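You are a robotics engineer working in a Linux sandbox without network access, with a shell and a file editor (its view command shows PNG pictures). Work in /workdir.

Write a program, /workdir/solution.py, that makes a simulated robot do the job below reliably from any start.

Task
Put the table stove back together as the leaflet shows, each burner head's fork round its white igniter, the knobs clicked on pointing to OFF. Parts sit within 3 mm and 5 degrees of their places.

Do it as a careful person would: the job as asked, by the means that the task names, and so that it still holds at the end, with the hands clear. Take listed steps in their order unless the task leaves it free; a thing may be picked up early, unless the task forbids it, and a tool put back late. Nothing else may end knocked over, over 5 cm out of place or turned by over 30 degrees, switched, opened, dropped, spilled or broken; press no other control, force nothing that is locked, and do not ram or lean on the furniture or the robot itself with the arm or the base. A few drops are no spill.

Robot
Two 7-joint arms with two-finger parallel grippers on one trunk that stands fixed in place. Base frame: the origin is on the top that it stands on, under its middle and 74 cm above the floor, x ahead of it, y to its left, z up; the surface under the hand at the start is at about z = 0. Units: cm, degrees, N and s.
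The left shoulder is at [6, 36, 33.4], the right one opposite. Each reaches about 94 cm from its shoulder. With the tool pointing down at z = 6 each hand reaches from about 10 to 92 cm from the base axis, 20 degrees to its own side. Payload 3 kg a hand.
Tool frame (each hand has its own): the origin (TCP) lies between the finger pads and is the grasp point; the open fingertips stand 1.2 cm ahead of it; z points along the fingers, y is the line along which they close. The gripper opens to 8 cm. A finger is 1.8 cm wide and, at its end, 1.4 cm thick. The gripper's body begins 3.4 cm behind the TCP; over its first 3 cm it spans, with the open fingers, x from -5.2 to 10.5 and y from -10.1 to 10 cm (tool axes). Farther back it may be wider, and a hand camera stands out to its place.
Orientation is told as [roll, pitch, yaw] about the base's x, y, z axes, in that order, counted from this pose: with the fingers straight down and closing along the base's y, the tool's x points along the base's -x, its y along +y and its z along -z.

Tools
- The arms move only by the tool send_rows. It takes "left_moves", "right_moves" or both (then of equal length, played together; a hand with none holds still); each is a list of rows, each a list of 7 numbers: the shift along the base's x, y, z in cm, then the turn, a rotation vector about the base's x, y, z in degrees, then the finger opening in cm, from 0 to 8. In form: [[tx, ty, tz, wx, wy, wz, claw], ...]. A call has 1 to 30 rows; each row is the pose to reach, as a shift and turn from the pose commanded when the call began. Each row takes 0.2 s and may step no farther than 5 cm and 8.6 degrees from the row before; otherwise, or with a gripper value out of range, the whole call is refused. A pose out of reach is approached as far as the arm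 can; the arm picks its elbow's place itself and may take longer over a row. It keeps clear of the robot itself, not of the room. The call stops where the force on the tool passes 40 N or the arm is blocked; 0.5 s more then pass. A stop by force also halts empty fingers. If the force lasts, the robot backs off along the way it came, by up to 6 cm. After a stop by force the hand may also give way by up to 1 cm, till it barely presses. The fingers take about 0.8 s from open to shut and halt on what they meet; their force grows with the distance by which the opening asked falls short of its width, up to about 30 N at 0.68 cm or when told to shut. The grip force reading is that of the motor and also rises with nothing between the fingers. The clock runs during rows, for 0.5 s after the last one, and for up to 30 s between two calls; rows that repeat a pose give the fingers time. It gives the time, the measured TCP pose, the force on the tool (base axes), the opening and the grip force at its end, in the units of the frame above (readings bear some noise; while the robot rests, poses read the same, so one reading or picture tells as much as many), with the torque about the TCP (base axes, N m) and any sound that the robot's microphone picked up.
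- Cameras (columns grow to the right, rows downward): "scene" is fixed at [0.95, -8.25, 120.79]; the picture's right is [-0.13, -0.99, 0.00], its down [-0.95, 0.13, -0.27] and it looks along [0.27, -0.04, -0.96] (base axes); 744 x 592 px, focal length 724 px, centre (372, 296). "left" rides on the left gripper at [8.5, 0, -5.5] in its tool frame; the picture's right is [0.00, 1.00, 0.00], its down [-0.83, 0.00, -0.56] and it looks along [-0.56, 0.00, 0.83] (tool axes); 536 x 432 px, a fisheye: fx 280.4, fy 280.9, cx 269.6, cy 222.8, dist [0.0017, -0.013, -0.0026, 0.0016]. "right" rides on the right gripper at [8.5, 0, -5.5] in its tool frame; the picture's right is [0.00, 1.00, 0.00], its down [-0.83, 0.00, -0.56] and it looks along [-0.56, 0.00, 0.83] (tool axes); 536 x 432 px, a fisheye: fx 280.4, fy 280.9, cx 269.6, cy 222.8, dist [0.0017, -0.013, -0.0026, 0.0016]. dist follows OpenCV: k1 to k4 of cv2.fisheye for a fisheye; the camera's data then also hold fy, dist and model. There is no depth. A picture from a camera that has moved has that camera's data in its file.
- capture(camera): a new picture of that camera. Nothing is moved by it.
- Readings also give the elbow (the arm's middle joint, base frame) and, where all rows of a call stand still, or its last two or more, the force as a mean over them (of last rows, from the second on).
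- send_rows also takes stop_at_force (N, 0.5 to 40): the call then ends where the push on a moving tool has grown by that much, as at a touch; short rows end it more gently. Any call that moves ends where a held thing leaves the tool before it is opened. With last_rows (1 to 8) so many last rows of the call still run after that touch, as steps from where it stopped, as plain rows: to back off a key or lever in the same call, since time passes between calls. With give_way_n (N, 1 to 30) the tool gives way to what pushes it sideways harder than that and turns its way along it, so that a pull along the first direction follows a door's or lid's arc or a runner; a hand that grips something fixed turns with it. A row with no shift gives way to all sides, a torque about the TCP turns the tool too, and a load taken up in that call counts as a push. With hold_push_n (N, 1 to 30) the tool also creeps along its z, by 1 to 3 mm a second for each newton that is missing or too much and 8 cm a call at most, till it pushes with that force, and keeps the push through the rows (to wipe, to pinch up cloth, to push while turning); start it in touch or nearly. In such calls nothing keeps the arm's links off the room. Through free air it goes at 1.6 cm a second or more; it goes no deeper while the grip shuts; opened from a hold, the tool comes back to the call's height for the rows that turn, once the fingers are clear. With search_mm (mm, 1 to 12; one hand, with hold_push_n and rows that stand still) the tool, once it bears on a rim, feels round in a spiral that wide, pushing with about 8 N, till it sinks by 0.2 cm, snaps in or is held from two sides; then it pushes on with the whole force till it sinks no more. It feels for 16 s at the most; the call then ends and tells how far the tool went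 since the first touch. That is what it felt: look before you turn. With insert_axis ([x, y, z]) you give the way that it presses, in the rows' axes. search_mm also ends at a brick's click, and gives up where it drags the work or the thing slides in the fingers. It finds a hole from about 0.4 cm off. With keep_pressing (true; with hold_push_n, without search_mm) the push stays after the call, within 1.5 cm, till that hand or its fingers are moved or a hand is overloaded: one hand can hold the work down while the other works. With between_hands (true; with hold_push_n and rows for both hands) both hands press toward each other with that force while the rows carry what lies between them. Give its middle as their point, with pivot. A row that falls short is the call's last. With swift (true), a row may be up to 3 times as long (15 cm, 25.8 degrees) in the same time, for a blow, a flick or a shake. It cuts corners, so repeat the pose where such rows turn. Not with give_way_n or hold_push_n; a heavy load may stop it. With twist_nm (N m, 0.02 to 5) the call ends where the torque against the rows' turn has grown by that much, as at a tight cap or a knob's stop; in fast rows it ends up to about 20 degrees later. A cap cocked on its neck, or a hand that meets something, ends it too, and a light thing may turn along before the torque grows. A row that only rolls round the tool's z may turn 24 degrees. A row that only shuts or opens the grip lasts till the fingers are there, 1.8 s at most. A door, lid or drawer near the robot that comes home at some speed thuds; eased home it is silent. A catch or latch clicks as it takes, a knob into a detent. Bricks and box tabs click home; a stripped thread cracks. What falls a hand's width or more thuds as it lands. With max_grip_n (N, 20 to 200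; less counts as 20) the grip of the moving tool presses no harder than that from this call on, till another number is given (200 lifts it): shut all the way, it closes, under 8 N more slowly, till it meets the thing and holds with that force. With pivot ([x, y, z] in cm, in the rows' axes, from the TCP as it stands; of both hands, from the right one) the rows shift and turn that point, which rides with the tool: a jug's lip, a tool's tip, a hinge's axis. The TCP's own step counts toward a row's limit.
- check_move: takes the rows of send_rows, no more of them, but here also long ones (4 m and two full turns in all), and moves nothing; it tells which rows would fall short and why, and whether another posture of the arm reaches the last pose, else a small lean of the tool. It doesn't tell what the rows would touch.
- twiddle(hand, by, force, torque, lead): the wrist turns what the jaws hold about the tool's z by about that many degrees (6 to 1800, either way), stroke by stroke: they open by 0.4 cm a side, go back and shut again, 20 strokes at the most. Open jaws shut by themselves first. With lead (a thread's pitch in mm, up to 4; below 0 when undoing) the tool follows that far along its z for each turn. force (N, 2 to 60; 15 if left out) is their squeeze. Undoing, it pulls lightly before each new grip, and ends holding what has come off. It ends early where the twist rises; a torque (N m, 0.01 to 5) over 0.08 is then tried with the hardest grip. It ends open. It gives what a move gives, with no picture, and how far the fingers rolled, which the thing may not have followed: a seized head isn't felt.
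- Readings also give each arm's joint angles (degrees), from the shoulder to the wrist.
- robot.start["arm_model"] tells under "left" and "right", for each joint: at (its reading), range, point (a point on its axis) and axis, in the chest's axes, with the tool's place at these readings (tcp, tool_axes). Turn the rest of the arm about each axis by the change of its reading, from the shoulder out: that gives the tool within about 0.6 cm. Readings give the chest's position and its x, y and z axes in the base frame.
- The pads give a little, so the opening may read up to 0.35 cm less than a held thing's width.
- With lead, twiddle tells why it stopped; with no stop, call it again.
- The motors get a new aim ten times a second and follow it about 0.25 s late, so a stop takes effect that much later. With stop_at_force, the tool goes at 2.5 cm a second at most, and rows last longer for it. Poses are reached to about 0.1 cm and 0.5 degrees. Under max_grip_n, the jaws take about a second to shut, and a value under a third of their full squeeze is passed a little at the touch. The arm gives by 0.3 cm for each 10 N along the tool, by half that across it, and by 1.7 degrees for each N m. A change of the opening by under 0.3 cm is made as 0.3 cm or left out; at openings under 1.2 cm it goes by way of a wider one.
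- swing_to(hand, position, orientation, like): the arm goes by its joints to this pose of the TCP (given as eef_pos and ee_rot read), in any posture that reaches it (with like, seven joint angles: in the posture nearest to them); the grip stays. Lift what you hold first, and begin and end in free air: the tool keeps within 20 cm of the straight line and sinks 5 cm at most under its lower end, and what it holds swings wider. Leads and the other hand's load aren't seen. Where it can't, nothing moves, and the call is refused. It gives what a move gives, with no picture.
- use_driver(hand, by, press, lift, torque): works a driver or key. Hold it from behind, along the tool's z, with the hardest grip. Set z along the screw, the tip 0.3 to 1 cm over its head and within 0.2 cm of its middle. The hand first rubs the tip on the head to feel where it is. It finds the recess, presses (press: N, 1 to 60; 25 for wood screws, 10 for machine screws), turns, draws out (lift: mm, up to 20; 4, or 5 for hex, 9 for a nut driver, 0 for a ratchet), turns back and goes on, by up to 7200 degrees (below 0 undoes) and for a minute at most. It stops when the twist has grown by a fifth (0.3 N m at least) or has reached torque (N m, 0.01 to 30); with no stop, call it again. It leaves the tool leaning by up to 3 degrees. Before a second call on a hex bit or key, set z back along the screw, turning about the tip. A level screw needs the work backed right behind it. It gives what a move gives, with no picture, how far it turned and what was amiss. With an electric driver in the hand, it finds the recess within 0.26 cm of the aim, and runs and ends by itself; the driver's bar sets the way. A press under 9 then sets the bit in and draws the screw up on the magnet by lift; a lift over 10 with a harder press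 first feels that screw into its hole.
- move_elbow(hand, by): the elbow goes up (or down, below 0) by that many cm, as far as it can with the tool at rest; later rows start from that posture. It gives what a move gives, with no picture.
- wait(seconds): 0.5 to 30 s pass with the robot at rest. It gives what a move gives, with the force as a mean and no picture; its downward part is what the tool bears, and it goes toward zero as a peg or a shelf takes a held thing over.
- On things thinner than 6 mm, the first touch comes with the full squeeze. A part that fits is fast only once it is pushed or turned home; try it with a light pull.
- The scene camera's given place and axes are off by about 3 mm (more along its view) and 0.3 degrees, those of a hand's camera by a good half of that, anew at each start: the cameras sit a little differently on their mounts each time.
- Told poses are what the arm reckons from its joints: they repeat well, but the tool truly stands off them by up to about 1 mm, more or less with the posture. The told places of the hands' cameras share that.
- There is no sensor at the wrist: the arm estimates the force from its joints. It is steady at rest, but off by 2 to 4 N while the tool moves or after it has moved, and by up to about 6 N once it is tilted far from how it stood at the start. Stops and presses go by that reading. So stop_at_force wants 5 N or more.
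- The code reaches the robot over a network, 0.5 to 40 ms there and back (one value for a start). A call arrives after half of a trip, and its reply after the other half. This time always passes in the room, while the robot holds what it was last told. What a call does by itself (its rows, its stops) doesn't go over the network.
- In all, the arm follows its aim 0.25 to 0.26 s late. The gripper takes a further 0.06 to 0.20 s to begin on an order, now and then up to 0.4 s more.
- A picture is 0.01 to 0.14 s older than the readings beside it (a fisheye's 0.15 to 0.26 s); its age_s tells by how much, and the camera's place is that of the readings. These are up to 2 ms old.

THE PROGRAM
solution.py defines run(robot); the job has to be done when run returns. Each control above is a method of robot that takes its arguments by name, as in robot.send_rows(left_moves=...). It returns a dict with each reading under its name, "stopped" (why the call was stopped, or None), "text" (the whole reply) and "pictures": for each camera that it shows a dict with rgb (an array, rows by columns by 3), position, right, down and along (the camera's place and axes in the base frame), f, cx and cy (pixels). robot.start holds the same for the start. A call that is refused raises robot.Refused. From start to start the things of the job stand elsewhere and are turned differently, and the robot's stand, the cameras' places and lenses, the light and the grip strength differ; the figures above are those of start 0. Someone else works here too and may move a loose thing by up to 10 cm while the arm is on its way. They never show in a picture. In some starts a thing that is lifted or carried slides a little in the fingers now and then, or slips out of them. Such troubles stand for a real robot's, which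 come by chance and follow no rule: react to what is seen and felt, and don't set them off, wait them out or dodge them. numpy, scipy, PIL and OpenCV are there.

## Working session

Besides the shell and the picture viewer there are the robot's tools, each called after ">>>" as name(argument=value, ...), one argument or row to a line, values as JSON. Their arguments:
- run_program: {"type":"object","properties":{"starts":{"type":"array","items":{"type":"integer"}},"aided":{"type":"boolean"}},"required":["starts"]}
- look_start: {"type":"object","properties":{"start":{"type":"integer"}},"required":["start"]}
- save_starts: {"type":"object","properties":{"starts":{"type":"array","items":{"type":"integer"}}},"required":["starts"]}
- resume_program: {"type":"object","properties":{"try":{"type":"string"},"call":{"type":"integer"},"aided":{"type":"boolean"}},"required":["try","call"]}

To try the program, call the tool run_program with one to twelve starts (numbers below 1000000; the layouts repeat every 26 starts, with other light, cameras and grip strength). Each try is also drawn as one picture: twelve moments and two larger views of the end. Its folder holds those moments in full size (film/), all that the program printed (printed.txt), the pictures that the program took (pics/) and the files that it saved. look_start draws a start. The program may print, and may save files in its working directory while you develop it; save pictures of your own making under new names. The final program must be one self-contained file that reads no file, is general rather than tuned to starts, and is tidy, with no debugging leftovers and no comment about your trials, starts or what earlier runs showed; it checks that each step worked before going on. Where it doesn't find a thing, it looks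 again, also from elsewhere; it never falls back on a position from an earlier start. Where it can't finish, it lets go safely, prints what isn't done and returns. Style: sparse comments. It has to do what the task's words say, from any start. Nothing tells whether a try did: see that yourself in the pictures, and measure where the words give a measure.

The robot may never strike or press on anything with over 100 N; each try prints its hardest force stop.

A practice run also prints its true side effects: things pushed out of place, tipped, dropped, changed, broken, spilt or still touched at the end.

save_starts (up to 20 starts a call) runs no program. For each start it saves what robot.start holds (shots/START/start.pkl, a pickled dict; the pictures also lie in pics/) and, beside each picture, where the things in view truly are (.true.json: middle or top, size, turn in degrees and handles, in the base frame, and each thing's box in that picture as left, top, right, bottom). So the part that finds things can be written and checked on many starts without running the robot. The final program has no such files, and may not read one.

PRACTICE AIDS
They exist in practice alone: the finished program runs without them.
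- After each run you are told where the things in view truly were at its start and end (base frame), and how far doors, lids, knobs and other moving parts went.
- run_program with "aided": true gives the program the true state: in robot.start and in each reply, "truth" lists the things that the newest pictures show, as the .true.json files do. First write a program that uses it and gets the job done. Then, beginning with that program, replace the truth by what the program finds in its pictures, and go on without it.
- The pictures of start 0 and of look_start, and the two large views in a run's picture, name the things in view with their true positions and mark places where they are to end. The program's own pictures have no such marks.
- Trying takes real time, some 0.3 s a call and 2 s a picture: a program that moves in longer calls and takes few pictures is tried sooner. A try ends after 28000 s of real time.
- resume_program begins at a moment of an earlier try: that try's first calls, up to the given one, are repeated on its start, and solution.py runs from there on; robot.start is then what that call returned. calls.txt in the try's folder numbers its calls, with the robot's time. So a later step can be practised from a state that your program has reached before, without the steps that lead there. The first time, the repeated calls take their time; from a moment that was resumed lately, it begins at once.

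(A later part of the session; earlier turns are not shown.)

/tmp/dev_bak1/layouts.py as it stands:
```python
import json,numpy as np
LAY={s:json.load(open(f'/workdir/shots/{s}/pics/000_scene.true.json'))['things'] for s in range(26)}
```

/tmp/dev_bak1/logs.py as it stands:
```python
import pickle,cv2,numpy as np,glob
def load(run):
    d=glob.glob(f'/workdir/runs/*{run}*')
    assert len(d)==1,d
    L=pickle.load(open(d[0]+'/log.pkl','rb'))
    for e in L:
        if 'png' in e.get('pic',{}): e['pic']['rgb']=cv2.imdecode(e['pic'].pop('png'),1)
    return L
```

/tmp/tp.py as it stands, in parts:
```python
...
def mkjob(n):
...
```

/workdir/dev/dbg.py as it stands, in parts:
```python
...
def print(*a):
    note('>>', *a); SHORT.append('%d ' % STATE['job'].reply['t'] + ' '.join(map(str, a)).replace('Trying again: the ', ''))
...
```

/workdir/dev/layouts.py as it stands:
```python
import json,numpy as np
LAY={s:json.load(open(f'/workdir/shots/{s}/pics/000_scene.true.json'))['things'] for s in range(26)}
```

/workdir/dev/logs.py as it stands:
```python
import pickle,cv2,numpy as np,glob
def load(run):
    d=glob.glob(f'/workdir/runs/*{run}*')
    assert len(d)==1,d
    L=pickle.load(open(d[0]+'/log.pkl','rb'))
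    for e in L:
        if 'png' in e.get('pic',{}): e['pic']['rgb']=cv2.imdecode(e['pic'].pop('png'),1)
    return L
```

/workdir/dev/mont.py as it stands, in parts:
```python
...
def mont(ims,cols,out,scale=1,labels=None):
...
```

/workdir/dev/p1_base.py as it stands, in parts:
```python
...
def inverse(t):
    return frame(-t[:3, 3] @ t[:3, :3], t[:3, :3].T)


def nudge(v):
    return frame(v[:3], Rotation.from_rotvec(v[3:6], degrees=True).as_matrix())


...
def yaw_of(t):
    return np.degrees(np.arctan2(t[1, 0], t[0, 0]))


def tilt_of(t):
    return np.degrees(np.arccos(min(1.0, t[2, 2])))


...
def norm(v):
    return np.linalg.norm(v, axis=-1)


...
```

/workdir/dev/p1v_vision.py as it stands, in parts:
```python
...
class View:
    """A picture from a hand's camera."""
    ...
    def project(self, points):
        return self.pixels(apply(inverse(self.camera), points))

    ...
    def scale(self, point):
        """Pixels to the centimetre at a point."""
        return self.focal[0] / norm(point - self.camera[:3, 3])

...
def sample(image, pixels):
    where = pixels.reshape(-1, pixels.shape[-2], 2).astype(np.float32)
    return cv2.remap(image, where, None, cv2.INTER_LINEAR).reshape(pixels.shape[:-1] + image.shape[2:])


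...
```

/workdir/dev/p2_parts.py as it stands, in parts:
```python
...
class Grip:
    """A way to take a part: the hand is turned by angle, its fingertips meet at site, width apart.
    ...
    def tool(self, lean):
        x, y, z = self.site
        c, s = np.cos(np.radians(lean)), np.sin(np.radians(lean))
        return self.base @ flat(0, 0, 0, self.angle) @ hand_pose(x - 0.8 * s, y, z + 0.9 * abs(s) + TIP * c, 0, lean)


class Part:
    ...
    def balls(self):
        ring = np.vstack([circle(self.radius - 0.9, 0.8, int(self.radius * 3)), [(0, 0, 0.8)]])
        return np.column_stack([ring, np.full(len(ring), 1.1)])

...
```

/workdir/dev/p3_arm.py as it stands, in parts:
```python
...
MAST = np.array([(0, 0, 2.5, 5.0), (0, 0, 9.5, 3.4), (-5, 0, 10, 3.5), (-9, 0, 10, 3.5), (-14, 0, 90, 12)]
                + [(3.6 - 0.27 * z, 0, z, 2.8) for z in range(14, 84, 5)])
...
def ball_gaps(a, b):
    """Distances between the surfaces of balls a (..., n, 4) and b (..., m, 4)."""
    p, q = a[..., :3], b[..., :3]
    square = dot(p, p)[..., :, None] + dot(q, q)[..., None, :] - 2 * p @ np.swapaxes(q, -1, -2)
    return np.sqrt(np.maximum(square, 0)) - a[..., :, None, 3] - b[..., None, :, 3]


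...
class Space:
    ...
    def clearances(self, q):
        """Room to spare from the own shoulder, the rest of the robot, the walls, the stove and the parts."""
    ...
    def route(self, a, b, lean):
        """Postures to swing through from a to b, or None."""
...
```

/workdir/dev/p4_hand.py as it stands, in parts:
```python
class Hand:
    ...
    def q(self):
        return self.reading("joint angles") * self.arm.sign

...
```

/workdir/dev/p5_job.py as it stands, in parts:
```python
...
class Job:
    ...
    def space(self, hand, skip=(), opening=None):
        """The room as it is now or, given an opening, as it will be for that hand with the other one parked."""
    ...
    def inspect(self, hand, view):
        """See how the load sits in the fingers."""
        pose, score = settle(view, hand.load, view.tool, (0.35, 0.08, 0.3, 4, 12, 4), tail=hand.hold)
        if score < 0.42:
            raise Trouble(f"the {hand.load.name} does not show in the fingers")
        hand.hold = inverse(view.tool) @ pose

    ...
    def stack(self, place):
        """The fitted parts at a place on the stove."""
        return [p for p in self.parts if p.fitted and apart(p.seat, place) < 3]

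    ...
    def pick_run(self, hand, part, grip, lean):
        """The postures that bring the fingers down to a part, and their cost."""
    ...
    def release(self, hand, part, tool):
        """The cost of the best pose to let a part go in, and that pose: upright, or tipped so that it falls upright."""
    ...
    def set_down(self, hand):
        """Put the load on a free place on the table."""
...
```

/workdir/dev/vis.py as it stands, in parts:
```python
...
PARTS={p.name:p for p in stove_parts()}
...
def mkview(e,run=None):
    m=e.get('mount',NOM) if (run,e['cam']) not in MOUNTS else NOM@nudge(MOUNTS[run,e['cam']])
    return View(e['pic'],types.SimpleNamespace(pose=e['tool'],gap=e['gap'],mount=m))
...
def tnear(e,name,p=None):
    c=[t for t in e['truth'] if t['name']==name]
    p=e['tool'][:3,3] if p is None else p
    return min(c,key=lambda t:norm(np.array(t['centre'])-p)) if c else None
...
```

```bash
cd /workdir/runs; for s in 2 8; do tail -14 019_start$s/trace.txt | grep -v "^  File\|^    [a-z~]" | cut -c1-260; done; grep -B8 "hangs askew" 019_start8/trace.txt | cut -c1-220;  grep -B5 "out of reach\.\|out of reach$\|no way to grip" 019_start{2,8}/trace.txt | cut -c1-220
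cat > /tmp/w2.py <<'E'
exec(open('/workdir/dev/vis.py').read())
def crop(v,c,r,size=200):
    p=v.project(np.array([c]))[0]; k=size/(2*r*v.scale(np.array(c)))
    M=np.array([[-k,0,size/2+k*p[0]],[0,-k,size/2+k*p[1]]])
    return (cv2.warpAffine(v.image,M,(size,size),flags=cv2.INTER_CUBIC).clip(0,1)**.6*255).astype(np.uint8)
def cases(*runs):
    for run in runs:
        L=load(run); G={}
        for e in L:
            if isinstance(e['part'],tuple) and 'look_from' in e['tag']: G.setdefault((e['part'][1],e['part'][2],tuple(e['part'][3])),{}).setdefault(e['part'][0],[]).append(e)
        for (name,mode,at),g in G.items():
            if 'near' in g:
                g['near']=g['near'][:3]; t=tnear(g['near'][0],name,np.append(at,3))
                if t: yield run,name,mode,np.array(at),g['far'],g['near'],t
RUNS=['019_start%d'%s for s in (2,4,6,8)]
if __name__=='__main__':
    ims=[];lab=[]
    for run,name,mode,at,far,near,t in cases(*RUNS):
        ims.append(crop(mkview(near[0]),t['centre'],PARTS[name].radius+1.5)); lab.append(f"{len(lab)} {name.split()[-1]} {t['tilt']} n{len(far)}{len(near)} d{norm(t['centre'][:2]-at):.0f}")
    mont(ims,7,'/tmp/m.png',labels=lab)
E
python3 /tmp/w2.py
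```

```text
 567.6   #82 locate 0.39 moved [-0. -0.] -0.00
 575.6   #83 inspect large flame crown 0.74 err [ 0.01 -0.05  0.03] yaw 0.0 tilt 0.5/0 true [14.6, -16.7, 14.1] gap 5.5
 575.6    REFUSED swing_to the left arm refused a move: it found no way there; nothing moved [-81.  14.  -0. 131.  -0.  35.  39.] [-75. -16.  38. 168. 149. -12.  77.]
 578.5    REFUSED swing_to the left arm refused a move: it found no way there; nothing moved [-70.  -1.  11. 149.  74.  12.  58.] [-75. -16.  38. 168. 149. -12.  77.]
 605.1 DROP tumble large flame crown [18 14] {'name': 'large flame crown', 'centre': [17.9, 14.8, 0.6], 'size': [5.6, 5.6, 1.2], 'yaw': 127.0, 'tilt': 0, 'foot_top_z': [0.0, 1.2]}
 623.4 PLAN gas knob [ 29.68 -22.58   0.  ] left 255 [0.  0.  0.2] 0 cpu 8.0
 641.1   #90 match gas knob 0.58 err [0.1  0.03 0.01] yaw -0.1 tilt 0.0/0 true [29.7, -22.6, 1.4]
 643.2   #91 locate 0.62 moved [-0.01 -0.05] -0.52
 652.2   #92 inspect gas knob 0.74 err [0.1  0.02 0.  ] yaw -3.9 tilt 0.8/0 true [29.7, -22.5, 14.9] gap 3.56
 673.5 DROP stove gas knob [40.62  3.65] {'name': 'gas knob', 'centre': [40.6, 3.6, 7.4], 'size': [3.6, 3.6, 2.8], 'yaw': 59.0, 'tilt': 0, 'foot_top_z': [6.0, 8.8]}
 690.6 PLAN large burner head [37.5  54.06  0.  ] left 165 [0.   0.   0.12] 22 cpu 0.6
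 700.0   #99 match large burner head 0.60 err [-0.01  0.06  0.  ] yaw -0.6 tilt 0.0/0 true [37.1, 54.4, 0.9]
 704.2      swing_to left [37.43 76.94 14.71] F [3.0, -0.9, -2.8] gap 6.89 | the force on the tool passed its limit at 42 N (the readings are from  | ['stops so far: 1, the hardest at 42 N']
 704.2 >> the left arm was stopped on its way
                   ~~~~~~~~~~~^^^^^^^^^^^^^^^^^^^^^
<run_path>.Trouble: the right arm was stopped on its way

 617.3 DROP stove large pan support [36.54 -9.62] {'name': 'large pan support', 'centre': [36.2, -10.0, 9.2], 'size': [15.0, 15.0, 5.2], 'yaw': -130.0, 'tilt': 5, 'foot_top_z': [6.0, 12.5]}
 634.6 PLAN small burner head [ 37.17 -38.97   0.  ] left 165 [0.   0.   0.12] 12 cpu 1.8
 649.1   #85 match small burner head 0.63 err [ 0.01  0.05 -0.  ] yaw 0.5 tilt 0.0/0 true [37.4, -38.4, 0.9]
 649.1 >> the small burner head is out of reach
 649.1 PLAN large drip pan [ 9.84 21.02  0.  ] right 15 [0.   6.42 0.36] 22 cpu 44.3
 692.5   #86 match large drip pan 0.80 err [ 0.09 -0.02  0.  ] yaw -0.3 tilt 0.0/0 true [9.7, 21.0, 0.7]
 695.0   #87 locate 0.79 moved [-0.02  0.02] -0.00
 704.5   #88 inspect large drip pan 0.94 err [-0.05  0.14 -0.17] yaw 1.8 tilt 23.0/22 true [9.9, 20.2, 13.3] gap 0.17
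 704.5 >> the large drip pan hangs askew
--
 706.4 Traceback (most recent call last):
  File "solution.py", line 1549, in assemble
    drop(job, part, rng)
    ~~~~^^^^^^^^^^^^^^^^
  File "solution.py", line 1515, in drop
    if not job.pick(part, hand, grip, lean): return
           ~~~~~~~~^^^^^^^^^^^^^^^^^^^^^^^^
  File "solution.py", line 1311, in pick
    raise Trouble(f"the {part.name} hangs askew")
<run_path>.Trouble: the large drip pan hangs askew
019_start2/trace.txt- 386.4 PLAN large burner cap [52.67 48.49  0.  ] left 30 [0.   0.   0.12] 0 cpu 1.3
019_start2/trace.txt- 395.4   #60 match large burner cap 0.79 err [-0.    0.12  0.  ] yaw 0.0 tilt 0.0/0 true [52.7, 48.4, 0.7]
019_start2/trace.txt- 397.8   #61 locate 0.65 moved [0.04 0.04] 0.00
019_start2/trace.txt- 406.1   #62 inspect large burner cap 0.82 err [ 0.06  0.08 -0.  ] yaw 0.0 tilt 0.2/0 true [52.6, 48.4, 14.3] gap 5.61
019_start2/trace.txt- 428.8 DROP edge large burner cap [37.59 23.01] {'name': 'large burner cap', 'centre': [37.6, 29.5, 0.7], 'size': [5.8, 5.8, 1.4], 'yaw': -102.0, 'tilt': 180, 'foot_top_z': [0.0, 1.4]}
019_start2/trace.txt: 447.9 >> there is no way to grip the small burner head
--
019_start8/trace.txt- 289.5 PLAN large burner cap [55.09 40.96  0.  ] left 180 [0.   0.   0.12] 22 cpu 1.2
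019_start8/trace.txt- 296.4   #39 match large burner cap 0.87 err [-0.03  0.03  0.  ] yaw 0.0 tilt 0.0/0 true [55.1, 40.9, 0.7]
019_start8/trace.txt- 298.8   #40 locate 0.74 moved [-0.05 -0.01] 0.00
019_start8/trace.txt- 307.0   #41 inspect large burner cap 0.75 err [-0.02 -0.   -0.03] yaw 0.0 tilt 0.4/1 true [55.2, 40.9, 14.3] gap 5.71
019_start8/trace.txt- 339.9 DROP flip large burner cap [57.96 34.94] {'name': 'large burner cap', 'centre': [57.7, 37.2, 0.7], 'size': [5.8, 5.8, 1.4], 'yaw': 113.0, 'tilt': 180, 'foot_top_z': [0.0, 1.4]}
019_start8/trace.txt: 357.5 >> there is no way to grip the gas knob
--
019_start8/trace.txt- 463.2   #59 inspect small burner cap 0.85 err [ 0.17 -0.02  0.09] yaw 0.0 tilt 0.3/0 true [48.7, -51.5, 14.1] gap 4.25
019_start8/trace.txt- 469.6      send_rows right [24.96  8.11 14.82] F [0.3, -1.6, 3.5] gap 7.99 | None | ['heard: thud']
019_start8/trace.txt- 488.3 DROP part small burner cap [25.    8.15] {'name': 'small burner cap', 'centre': [26.2, 0.2, 0.7], 'size': [4.4, 4.4, 1.4], 'yaw': -119.0, 'tilt': 180, 'foot_top_z': [0.0, 1.4]}
019_start8/trace.txt- 505.9 PLAN large flame crown [25.3  -5.98  0.  ] left 30 [0.   0.   0.12] 0 cpu 1.1
019_start8/trace.txt- 517.8   #66 match large flame crown 0.42 err [-0.03 -0.06  0.  ] yaw 0.0 tilt 0.0/0 true [25.4, -6.0, 0.6]
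019_start8/trace.txt: 517.8 >> the large flame crown is out of reach
--
019_start8/trace.txt- 587.3   #77 locate 0.76 moved [-0.03 -0.01] -0.08
019_start8/trace.txt- 595.9   #78 inspect large pan support 0.79 err [-0.02 -0.03  0.07] yaw 0.2 tilt 0.1/0 true [43.4, 21.3, 16.1] gap 0.6
019_start8/trace.txt- 617.3 DROP stove large pan support [36.54 -9.62] {'name': 'large pan support', 'centre': [36.2, -10.0, 9.2], 'size': [15.0, 15.0, 5.2], 'yaw': -130.0, 'tilt': 5, 'foot_top_z': [6.0, 12.5]}
019_start8/trace.txt- 634.6 PLAN small burner head [ 37.17 -38.97   0.  ] left 165 [0.   0.   0.12] 12 cpu 1.8
019_start8/trace.txt- 649.1   #85 match small burner head 0.63 err [ 0.01  0.05 -0.  ] yaw 0.5 tilt 0.0/0 true [37.4, -38.4, 0.9]
019_start8/trace.txt: 649.1 >> the small burner head is out of reach
```

View /tmp/m.png

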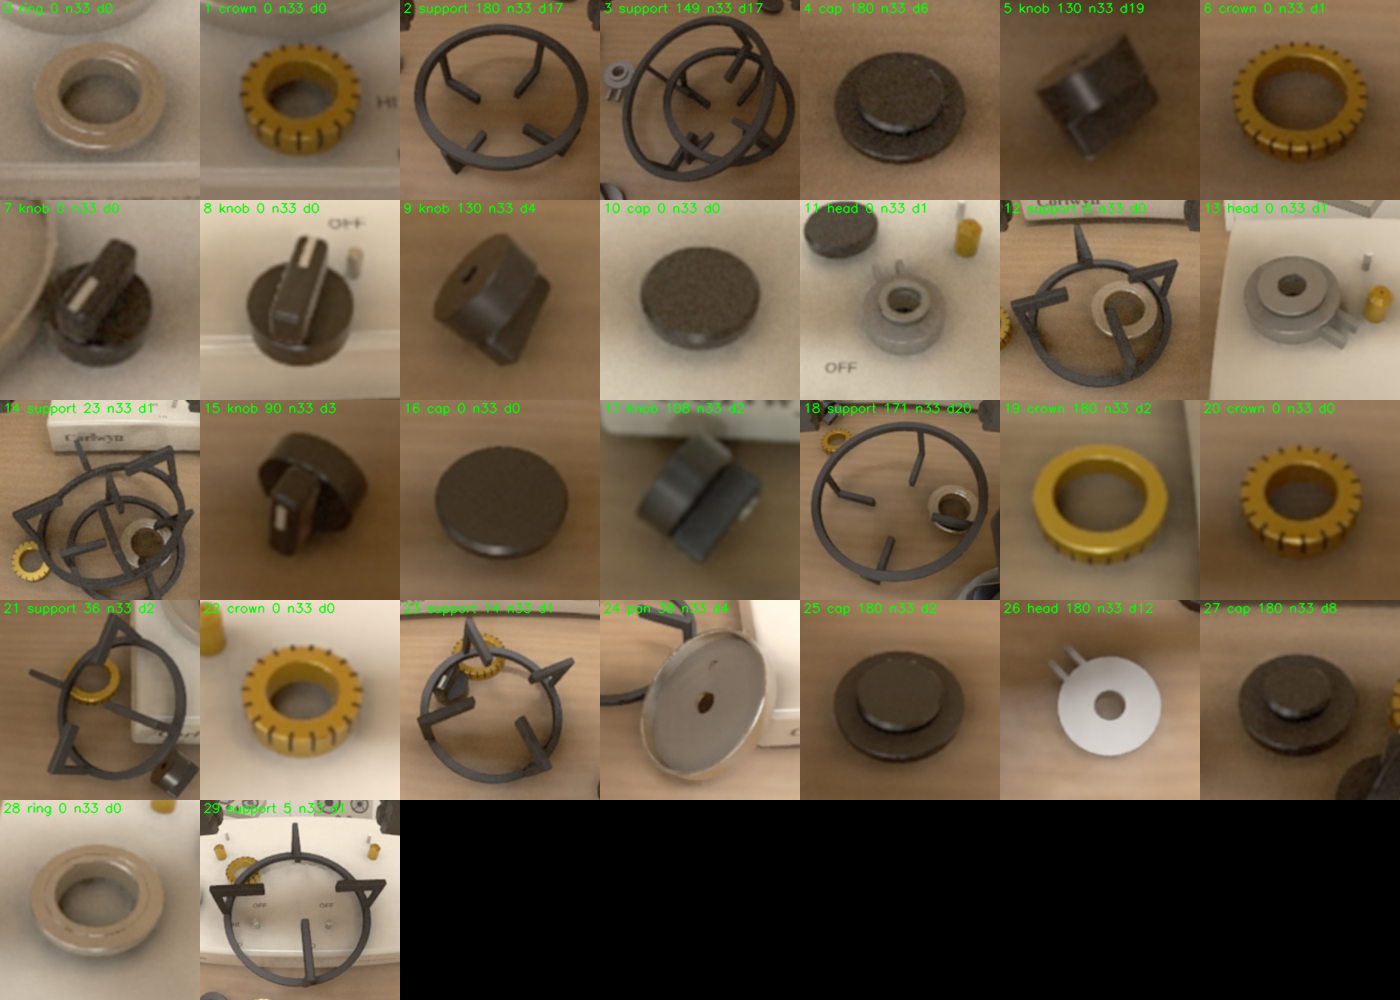

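```bash
cd /workdir/runs; tail -8 019_start2/calls.txt | cut -c1-330; echo; tail -6 019_start8/calls.txt | cut -c1-330; grep -A3 "704.5 >>" 019_start8/trace.txt | cut -c1-250; grep -h "wall" 019_start2/trace.txt; ls 019_start2/film
```

```text
413 692.6 s send_rows
414 695.0 s swing_to
415 696.1 s swing_to
416 697.6 s swing_to
417 699.0 s swing_to
418 700.0 s wait
419 700.0 s capture
420 704.2 s swing_to

374 700.9 s send_rows
375 702.4 s swing_to
376 703.5 s swing_to
377 704.5 s wait
378 704.5 s capture
379 706.4 s swing_to
 704.5 >> the large drip pan hangs askew
 706.4      swing_to right [ 6.31 17.76 14.44] F [-1.8, -0.8, 2.8] gap 0.0 | the force on the tool passed its limit at 45 N (the readings are from  | ['stops so far: 1, the hardest at 45 N']
 706.4 Traceback (most recent call last):
  File "solution.py", line 1549, in assemble
  60.5 wall -58.25 leaflet [56.58  5.21]
00_0s.png
01_25s.png
02_47s.png
03_97s.png
04_127s.png
05_164s.png
06_206s.png
07_258s.png
08_327s.png
09_460s.png
10_572s.png
11_704s.png
```

View /workdir/runs/019_start2/film.png

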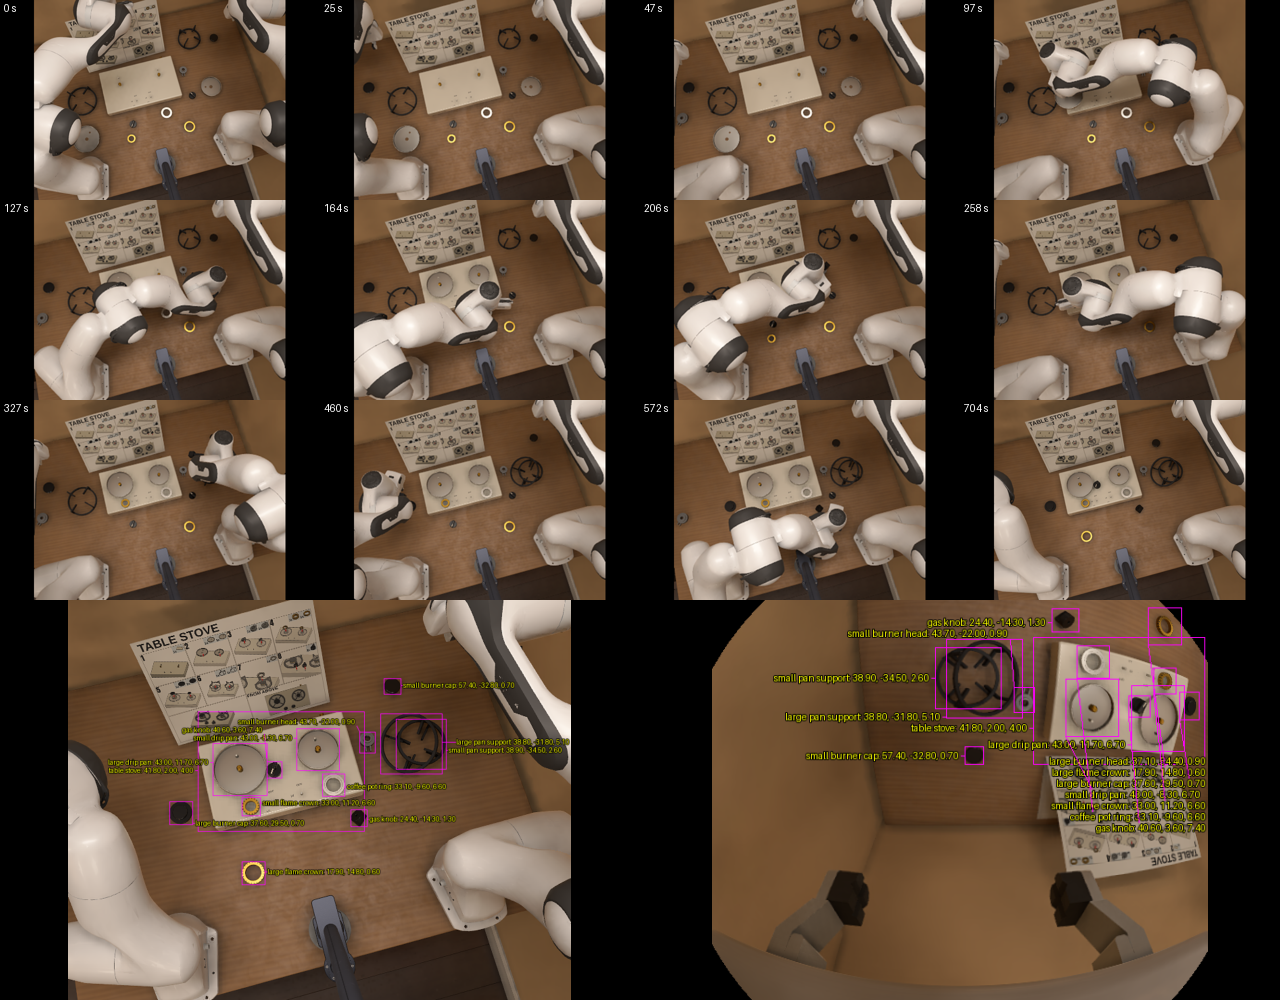

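```bash
cd /workdir/dev && cat > /tmp/rp.py <<'E'
exec(open('/tmp/tp.py').read().split("if __name__")[0])
from logs import load
def state(run,idx):
    L=load(run); e=L[idx]; j=mkjob(int(run.split('start')[1])%26)
    j.stove,j.leaflet,j.wall=e['stove'],e['leaflet'],e['wall']
    for p,(pose,f) in zip(j.parts,e['parts']): p.pose,p.fitted=pose,f
    h=j.hands[e['cam']=='left']; j.reply[h.name+'_joint angles']=e['q']*h.arm.sign; j.reply[h.name+'_finger_gap']=e['gap']
    return j,h,e
def show(j,h,stops,skip=()):
    a=h.q; sp=j.space(h,skip)
    for b in stops:
        Q=np.linspace(a,b,9); print(' to',b.round(),[h.arm.tool(q)[:3,3].round().tolist() for q in Q[::2]],sp.clearances(Q).min(0)); a=b
E
cat > /tmp/tq.py <<'E'
exec(open('/tmp/rp.py').read())
j,h,e=state('019_start2',99); p=j.parts[2]; print(h.q.round(),e['tool'][:3,3],p.pose[:3,3],yaw_of(p.pose))
g=Grip(165,(0,0,.12),5.4); run,c=j.pick_run(h,p,g,22); print(run.round(),c)
show(j,h,j.space(h).route(h.q,run[0],30))
print()
j,h,e=state('019_start8',88); p=j.parts[0]; print(h.q.round(),e['tool'][:3,3])
h.load,h.hold,h.grip=p,e['hold']@nudge(np.zeros(6)),p.grips[0]; print(tilt_of(e['tool']@e['hold']))
def trav(hand,q,skip=()): show(j,h,j.space(h).route(h.q,q,12)); raise SystemExit
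j.travel=trav; j.set_down(h)
E
python3 /tmp/tq.py
```

```text
[-62.  62.  97. 155. -83.  87. 151.] [37.3 54.3 15.1] [37.5 54.1  0. ] 137.91945803532508
[[ -61.   65.   97.  154.  -84.   90.  151.]
 [ -52.   72.   76.  152. -103.   88.  157.]
 [ -49.   68.   71.  150. -104.   82.  159.]] 3.7116184113886863
 to [-61.  65.  97. 154. -84.  90. 151.] [[37.0, 54.0, 15.0], [37.0, 54.0, 15.0], [37.0, 54.0, 15.0], [37.0, 54.0, 15.0], [37.0, 54.0, 15.0]] [11.4 18.8 28.8 30.8 12.1]

[  8.  55.  77. 135. -80.  37.  21.] [ 4.3 17.5 15.3]
0.39999999999946867
 to [ 20.  40.  58. 113. -43.  51. -26.] [[4.0, 18.0, 15.0], [9.0, 19.0, 13.0], [14.0, 20.0, 13.0], [19.0, 21.0, 13.0], [23.0, 22.0, 15.0]] [13.  -1.7 27.5 12.8  6. ]
 to [ 37.  41.  33.  98.   0.  39. -73.] [[23.0, 22.0, 15.0], [24.0, 24.0, 15.0], [26.0, 25.0, 14.0], [29.0, 27.0, 15.0], [32.0, 29.0, 15.0]] [22.7  6.2 27.3 13.3  6.2]
```

```bash
cd /workdir/dev && cat > /tmp/w3.py <<'E'
exec(open('/workdir/dev/vis.py').read())
L=load('019_start2'); ims=[L[i]['pic']['rgb'][::-1,::-1] for i in (4,5,99)]
ims.append(cv2.imread('/workdir/runs/019_start2/film/11_704s.png')[...,::-1]); ims[-1]=cv2.resize(ims[-1],(536,432))
mont([(255*(i/255)**.6).astype(np.uint8) for i in ims],2,'/tmp/m.png')
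E
python3 /tmp/w3.py; ls /workdir/runs/019_start2/
```

```text
calls.txt
film
film.png
log.pkl
pics
printed.txt
solution.py
trace.txt
```

View /tmp/m.png

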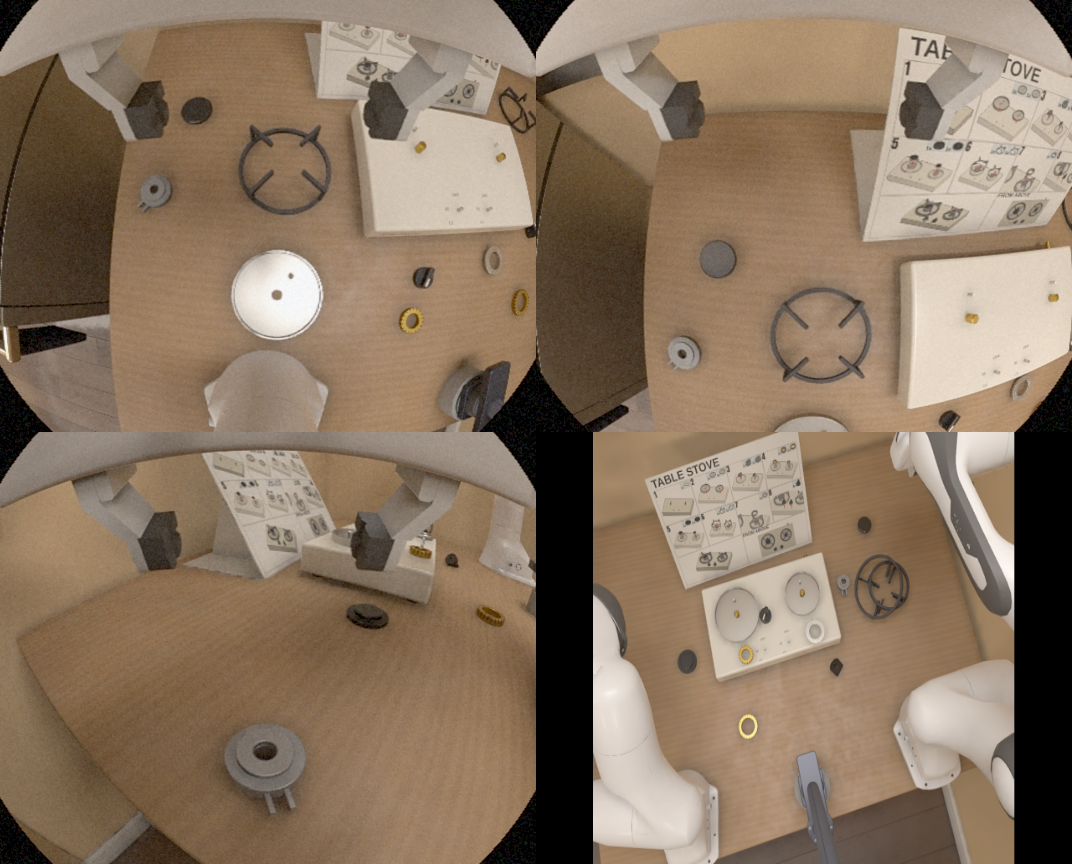

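```bash
cd /workdir/dev && cat > /tmp/w3.py <<'E'
exec(open('/workdir/dev/vis.py').read())
ims=[]
for run in ('019_start2','016_start73','016_start72'):
    L=load(run); print(run,L[-1]['wall'],L[-1]['leaflet'][:2,3])
    for i in (4,):
        v=mkview(L[i]); ys=np.arange(140,40,-.25); xs=np.arange(100,-10,-.25)
        for z in (-74,0):
            P=np.stack(np.broadcast_arrays(xs[:,None],ys[None],z*1.),-1); im=(255*sample(v.image,v.project(P)).clip(0,1)**.5).astype(np.uint8).copy()
            for y in range(50,140,10): k=int((140-y)*4); cv2.line(im,(k,0),(k,8),(255,0,0)); cv2.putText(im,str(y),(k-8,20),0,.35,(255,0,0))
            ims.append(im)
mont(ims[::2]+ims[1::2],3,'/tmp/m.png')
E
python3 /tmp/w3.py
```

```text
019_start2 -58.25 [56.58  5.21]
016_start73 -78.11842371861778 [ 58.08 -16.67]
016_start72 -53.0 [50.17  2.7 ]
```

View /tmp/m.png

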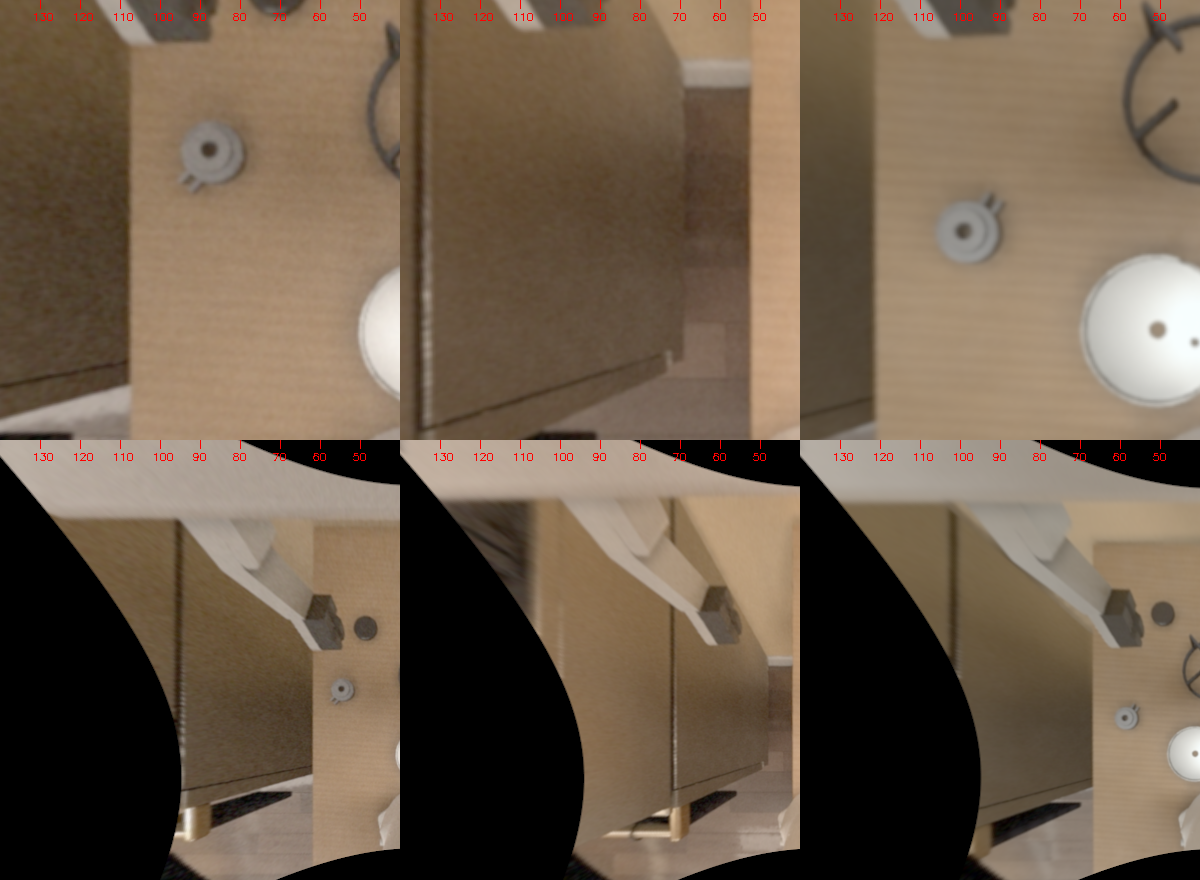

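```bash
cd /workdir/dev && cat > /tmp/tq.py <<'E'
exec(open('/tmp/rp.py').read())
j,h,e=state('019_start8',88); p=j.parts[0]; print(h.q.round(),e['tool'][:3,3])
h.load,h.hold,h.grip=p,e['hold'],p.grips[0]
v=View(e['pic'],types.SimpleNamespace(pose=e['tool'],gap=e['gap'],mount=e['mount'])); j.inspect(h,v); print((e['tool']@h.hold)[:3], j.release(h,p,inverse(h.hold)))
def trav(hand,q,skip=()):
    st=j.space(h).route(h.q,q,12); show(j,h,st); sp=j.space(h)
    for q in np.linspace(h.q,st[0],9):
        b=h.arm.balls(q,sp.extra); g=ball_gaps(b[5:],sp.others); i,k=np.unravel_index(g.argmin(),g.shape); gm=ball_gaps(b[5:],MAST); a,c=np.unravel_index(gm.argmin(),gm.shape)
        print(h.arm.tool(q)[:3,3],'%.1f'%g.min(),i+5,b[i+5],sp.others[k],'| mast %.1f'%gm.min(),a+5,b[a+5],MAST[c],sp.clearances(q))
    raise SystemExit
j.travel=trav; j.set_down(h)
E
python3 /tmp/tq.py; cd /workdir/runs/019_start8; python3 -c "
import cv2,glob;a=cv2.imread(sorted(glob.glob('film/*'))[-1]);cv2.imwrite('/tmp/m.png',a)"
```

```text
[  8.  55.  77. 135. -80.  37.  21.] [ 4.3 17.5 15.3]
[[-0.2 -1.  -0.1  9.9]
 [ 0.9 -0.3  0.4 20.1]
 [-0.4  0.   0.9 12.5]] (0.0625, array([[ 1. ,  0. ,  0.2,  0. ],
       [-0. ,  1. ,  0. ,  0. ],
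       [-0.2, -0. ,  1. ,  1.1],
       [ 0. ,  0. ,  0. ,  1. ]]))
 to [ 19.  41.  51. 107. -27.  44. -65.] [[4.0, 18.0, 15.0], [11.0, 20.0, 13.0], [18.0, 21.0, 13.0], [25.0, 23.0, 14.0], [31.0, 24.0, 16.0]] [13.  -0.9 27.5 11.   6.1]
 to [ 21.  45.  49. 105.  -1.  27. -77.] [[31.0, 24.0, 16.0], [31.0, 26.0, 17.0], [31.0, 27.0, 17.0], [31.0, 28.0, 17.0], [31.0, 29.0, 17.0]] [25.   9.7 27.6 13.8  7.3]
[ 4.3 17.5 15.3] 1.1 61 [ 8.4 25.5 11.   1.1] [ 6.  36.  12.3  8.7] | mast 5.2 29 [ 0.2 10.3 26.5  3. ] [-2.9  0.  24.   2.8] [13.  -0.9 27.5 19.6  7.2]
[ 7.5 18.7 14.1] 1.1 61 [11.5 26.6  9.6  1.1] [ 6.  36.   8.6  8.7] | mast 6.8 21 [10.1  1.4 30.5  4.9] [-4.2  0.  29.   2.8] [14.6 -0.9 27.7 17.6  9.1]
[10.9 19.7 13.2] 1.8 62 [12.9 26.8  8.6  1.1] [ 6.  36.   8.6  8.7] | mast 8.7 21 [11.7  3.4 30.8  4.9] [-4.2  0.  29.   2.8] [16.3 -0.2 27.7 16.   9.6]
[14.3 20.6 12.7] 3.3 62 [16.  27.6  7.9  1.1] [ 6.  36.   8.6  8.7] | mast 10.9 21 [13.4  5.3 31.1  4.9] [-4.2  0.  29.   2.8] [18.1  1.3 27.6 13.9  7.9]
[17.8 21.4 12.6] 5.3 63 [18.  27.   8.   1.1] [ 6.  36.   8.6  8.7] | mast 13.4 21 [15.4  7.2 31.7  4.9] [-4.2  0.  29.   2.8] [19.9  3.3 27.6 11.9  6.7]
[21.2 22.2 12.9] 7.5 63 [21.2 27.7  8.3  1.1] [ 6.  36.   8.6  8.7] | mast 16.1 21 [17.5  9.  32.5  4.9] [-4.2  0.  29.   2.8] [21.5  5.5 27.6 11.   6.2]
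[24.6 22.9 13.6] 10.0 63 [24.2 28.4  9.   1.1] [ 6.  36.   8.6  8.7] | mast 19.0 21 [19.8 10.6 33.6  4.9] [-4.2  0.  29.   2.8] [22.7  8.  27.6 11.7  6.1]
[27.9 23.5 14.8] 12.6 63 [27.2 29.1 10.2  1.1] [ 6.  36.   8.6  8.7] | mast 21.9 5 [  3.7 -28.9  33.4   5.6] [-4.2  0.  29.   2.8] [23.9 10.6 27.6 13.1  6.4]
[31.1 24.2 16.4] 11.7 25 [34.7 20.2 40.5  4.6] [41.5 31.3 51.6  0.8] | mast 21.9 5 [  3.5 -29.   33.4   5.6] [-4.2  0.  29.   2.8] [25.   9.7 27.6 14.7  7.4]
```

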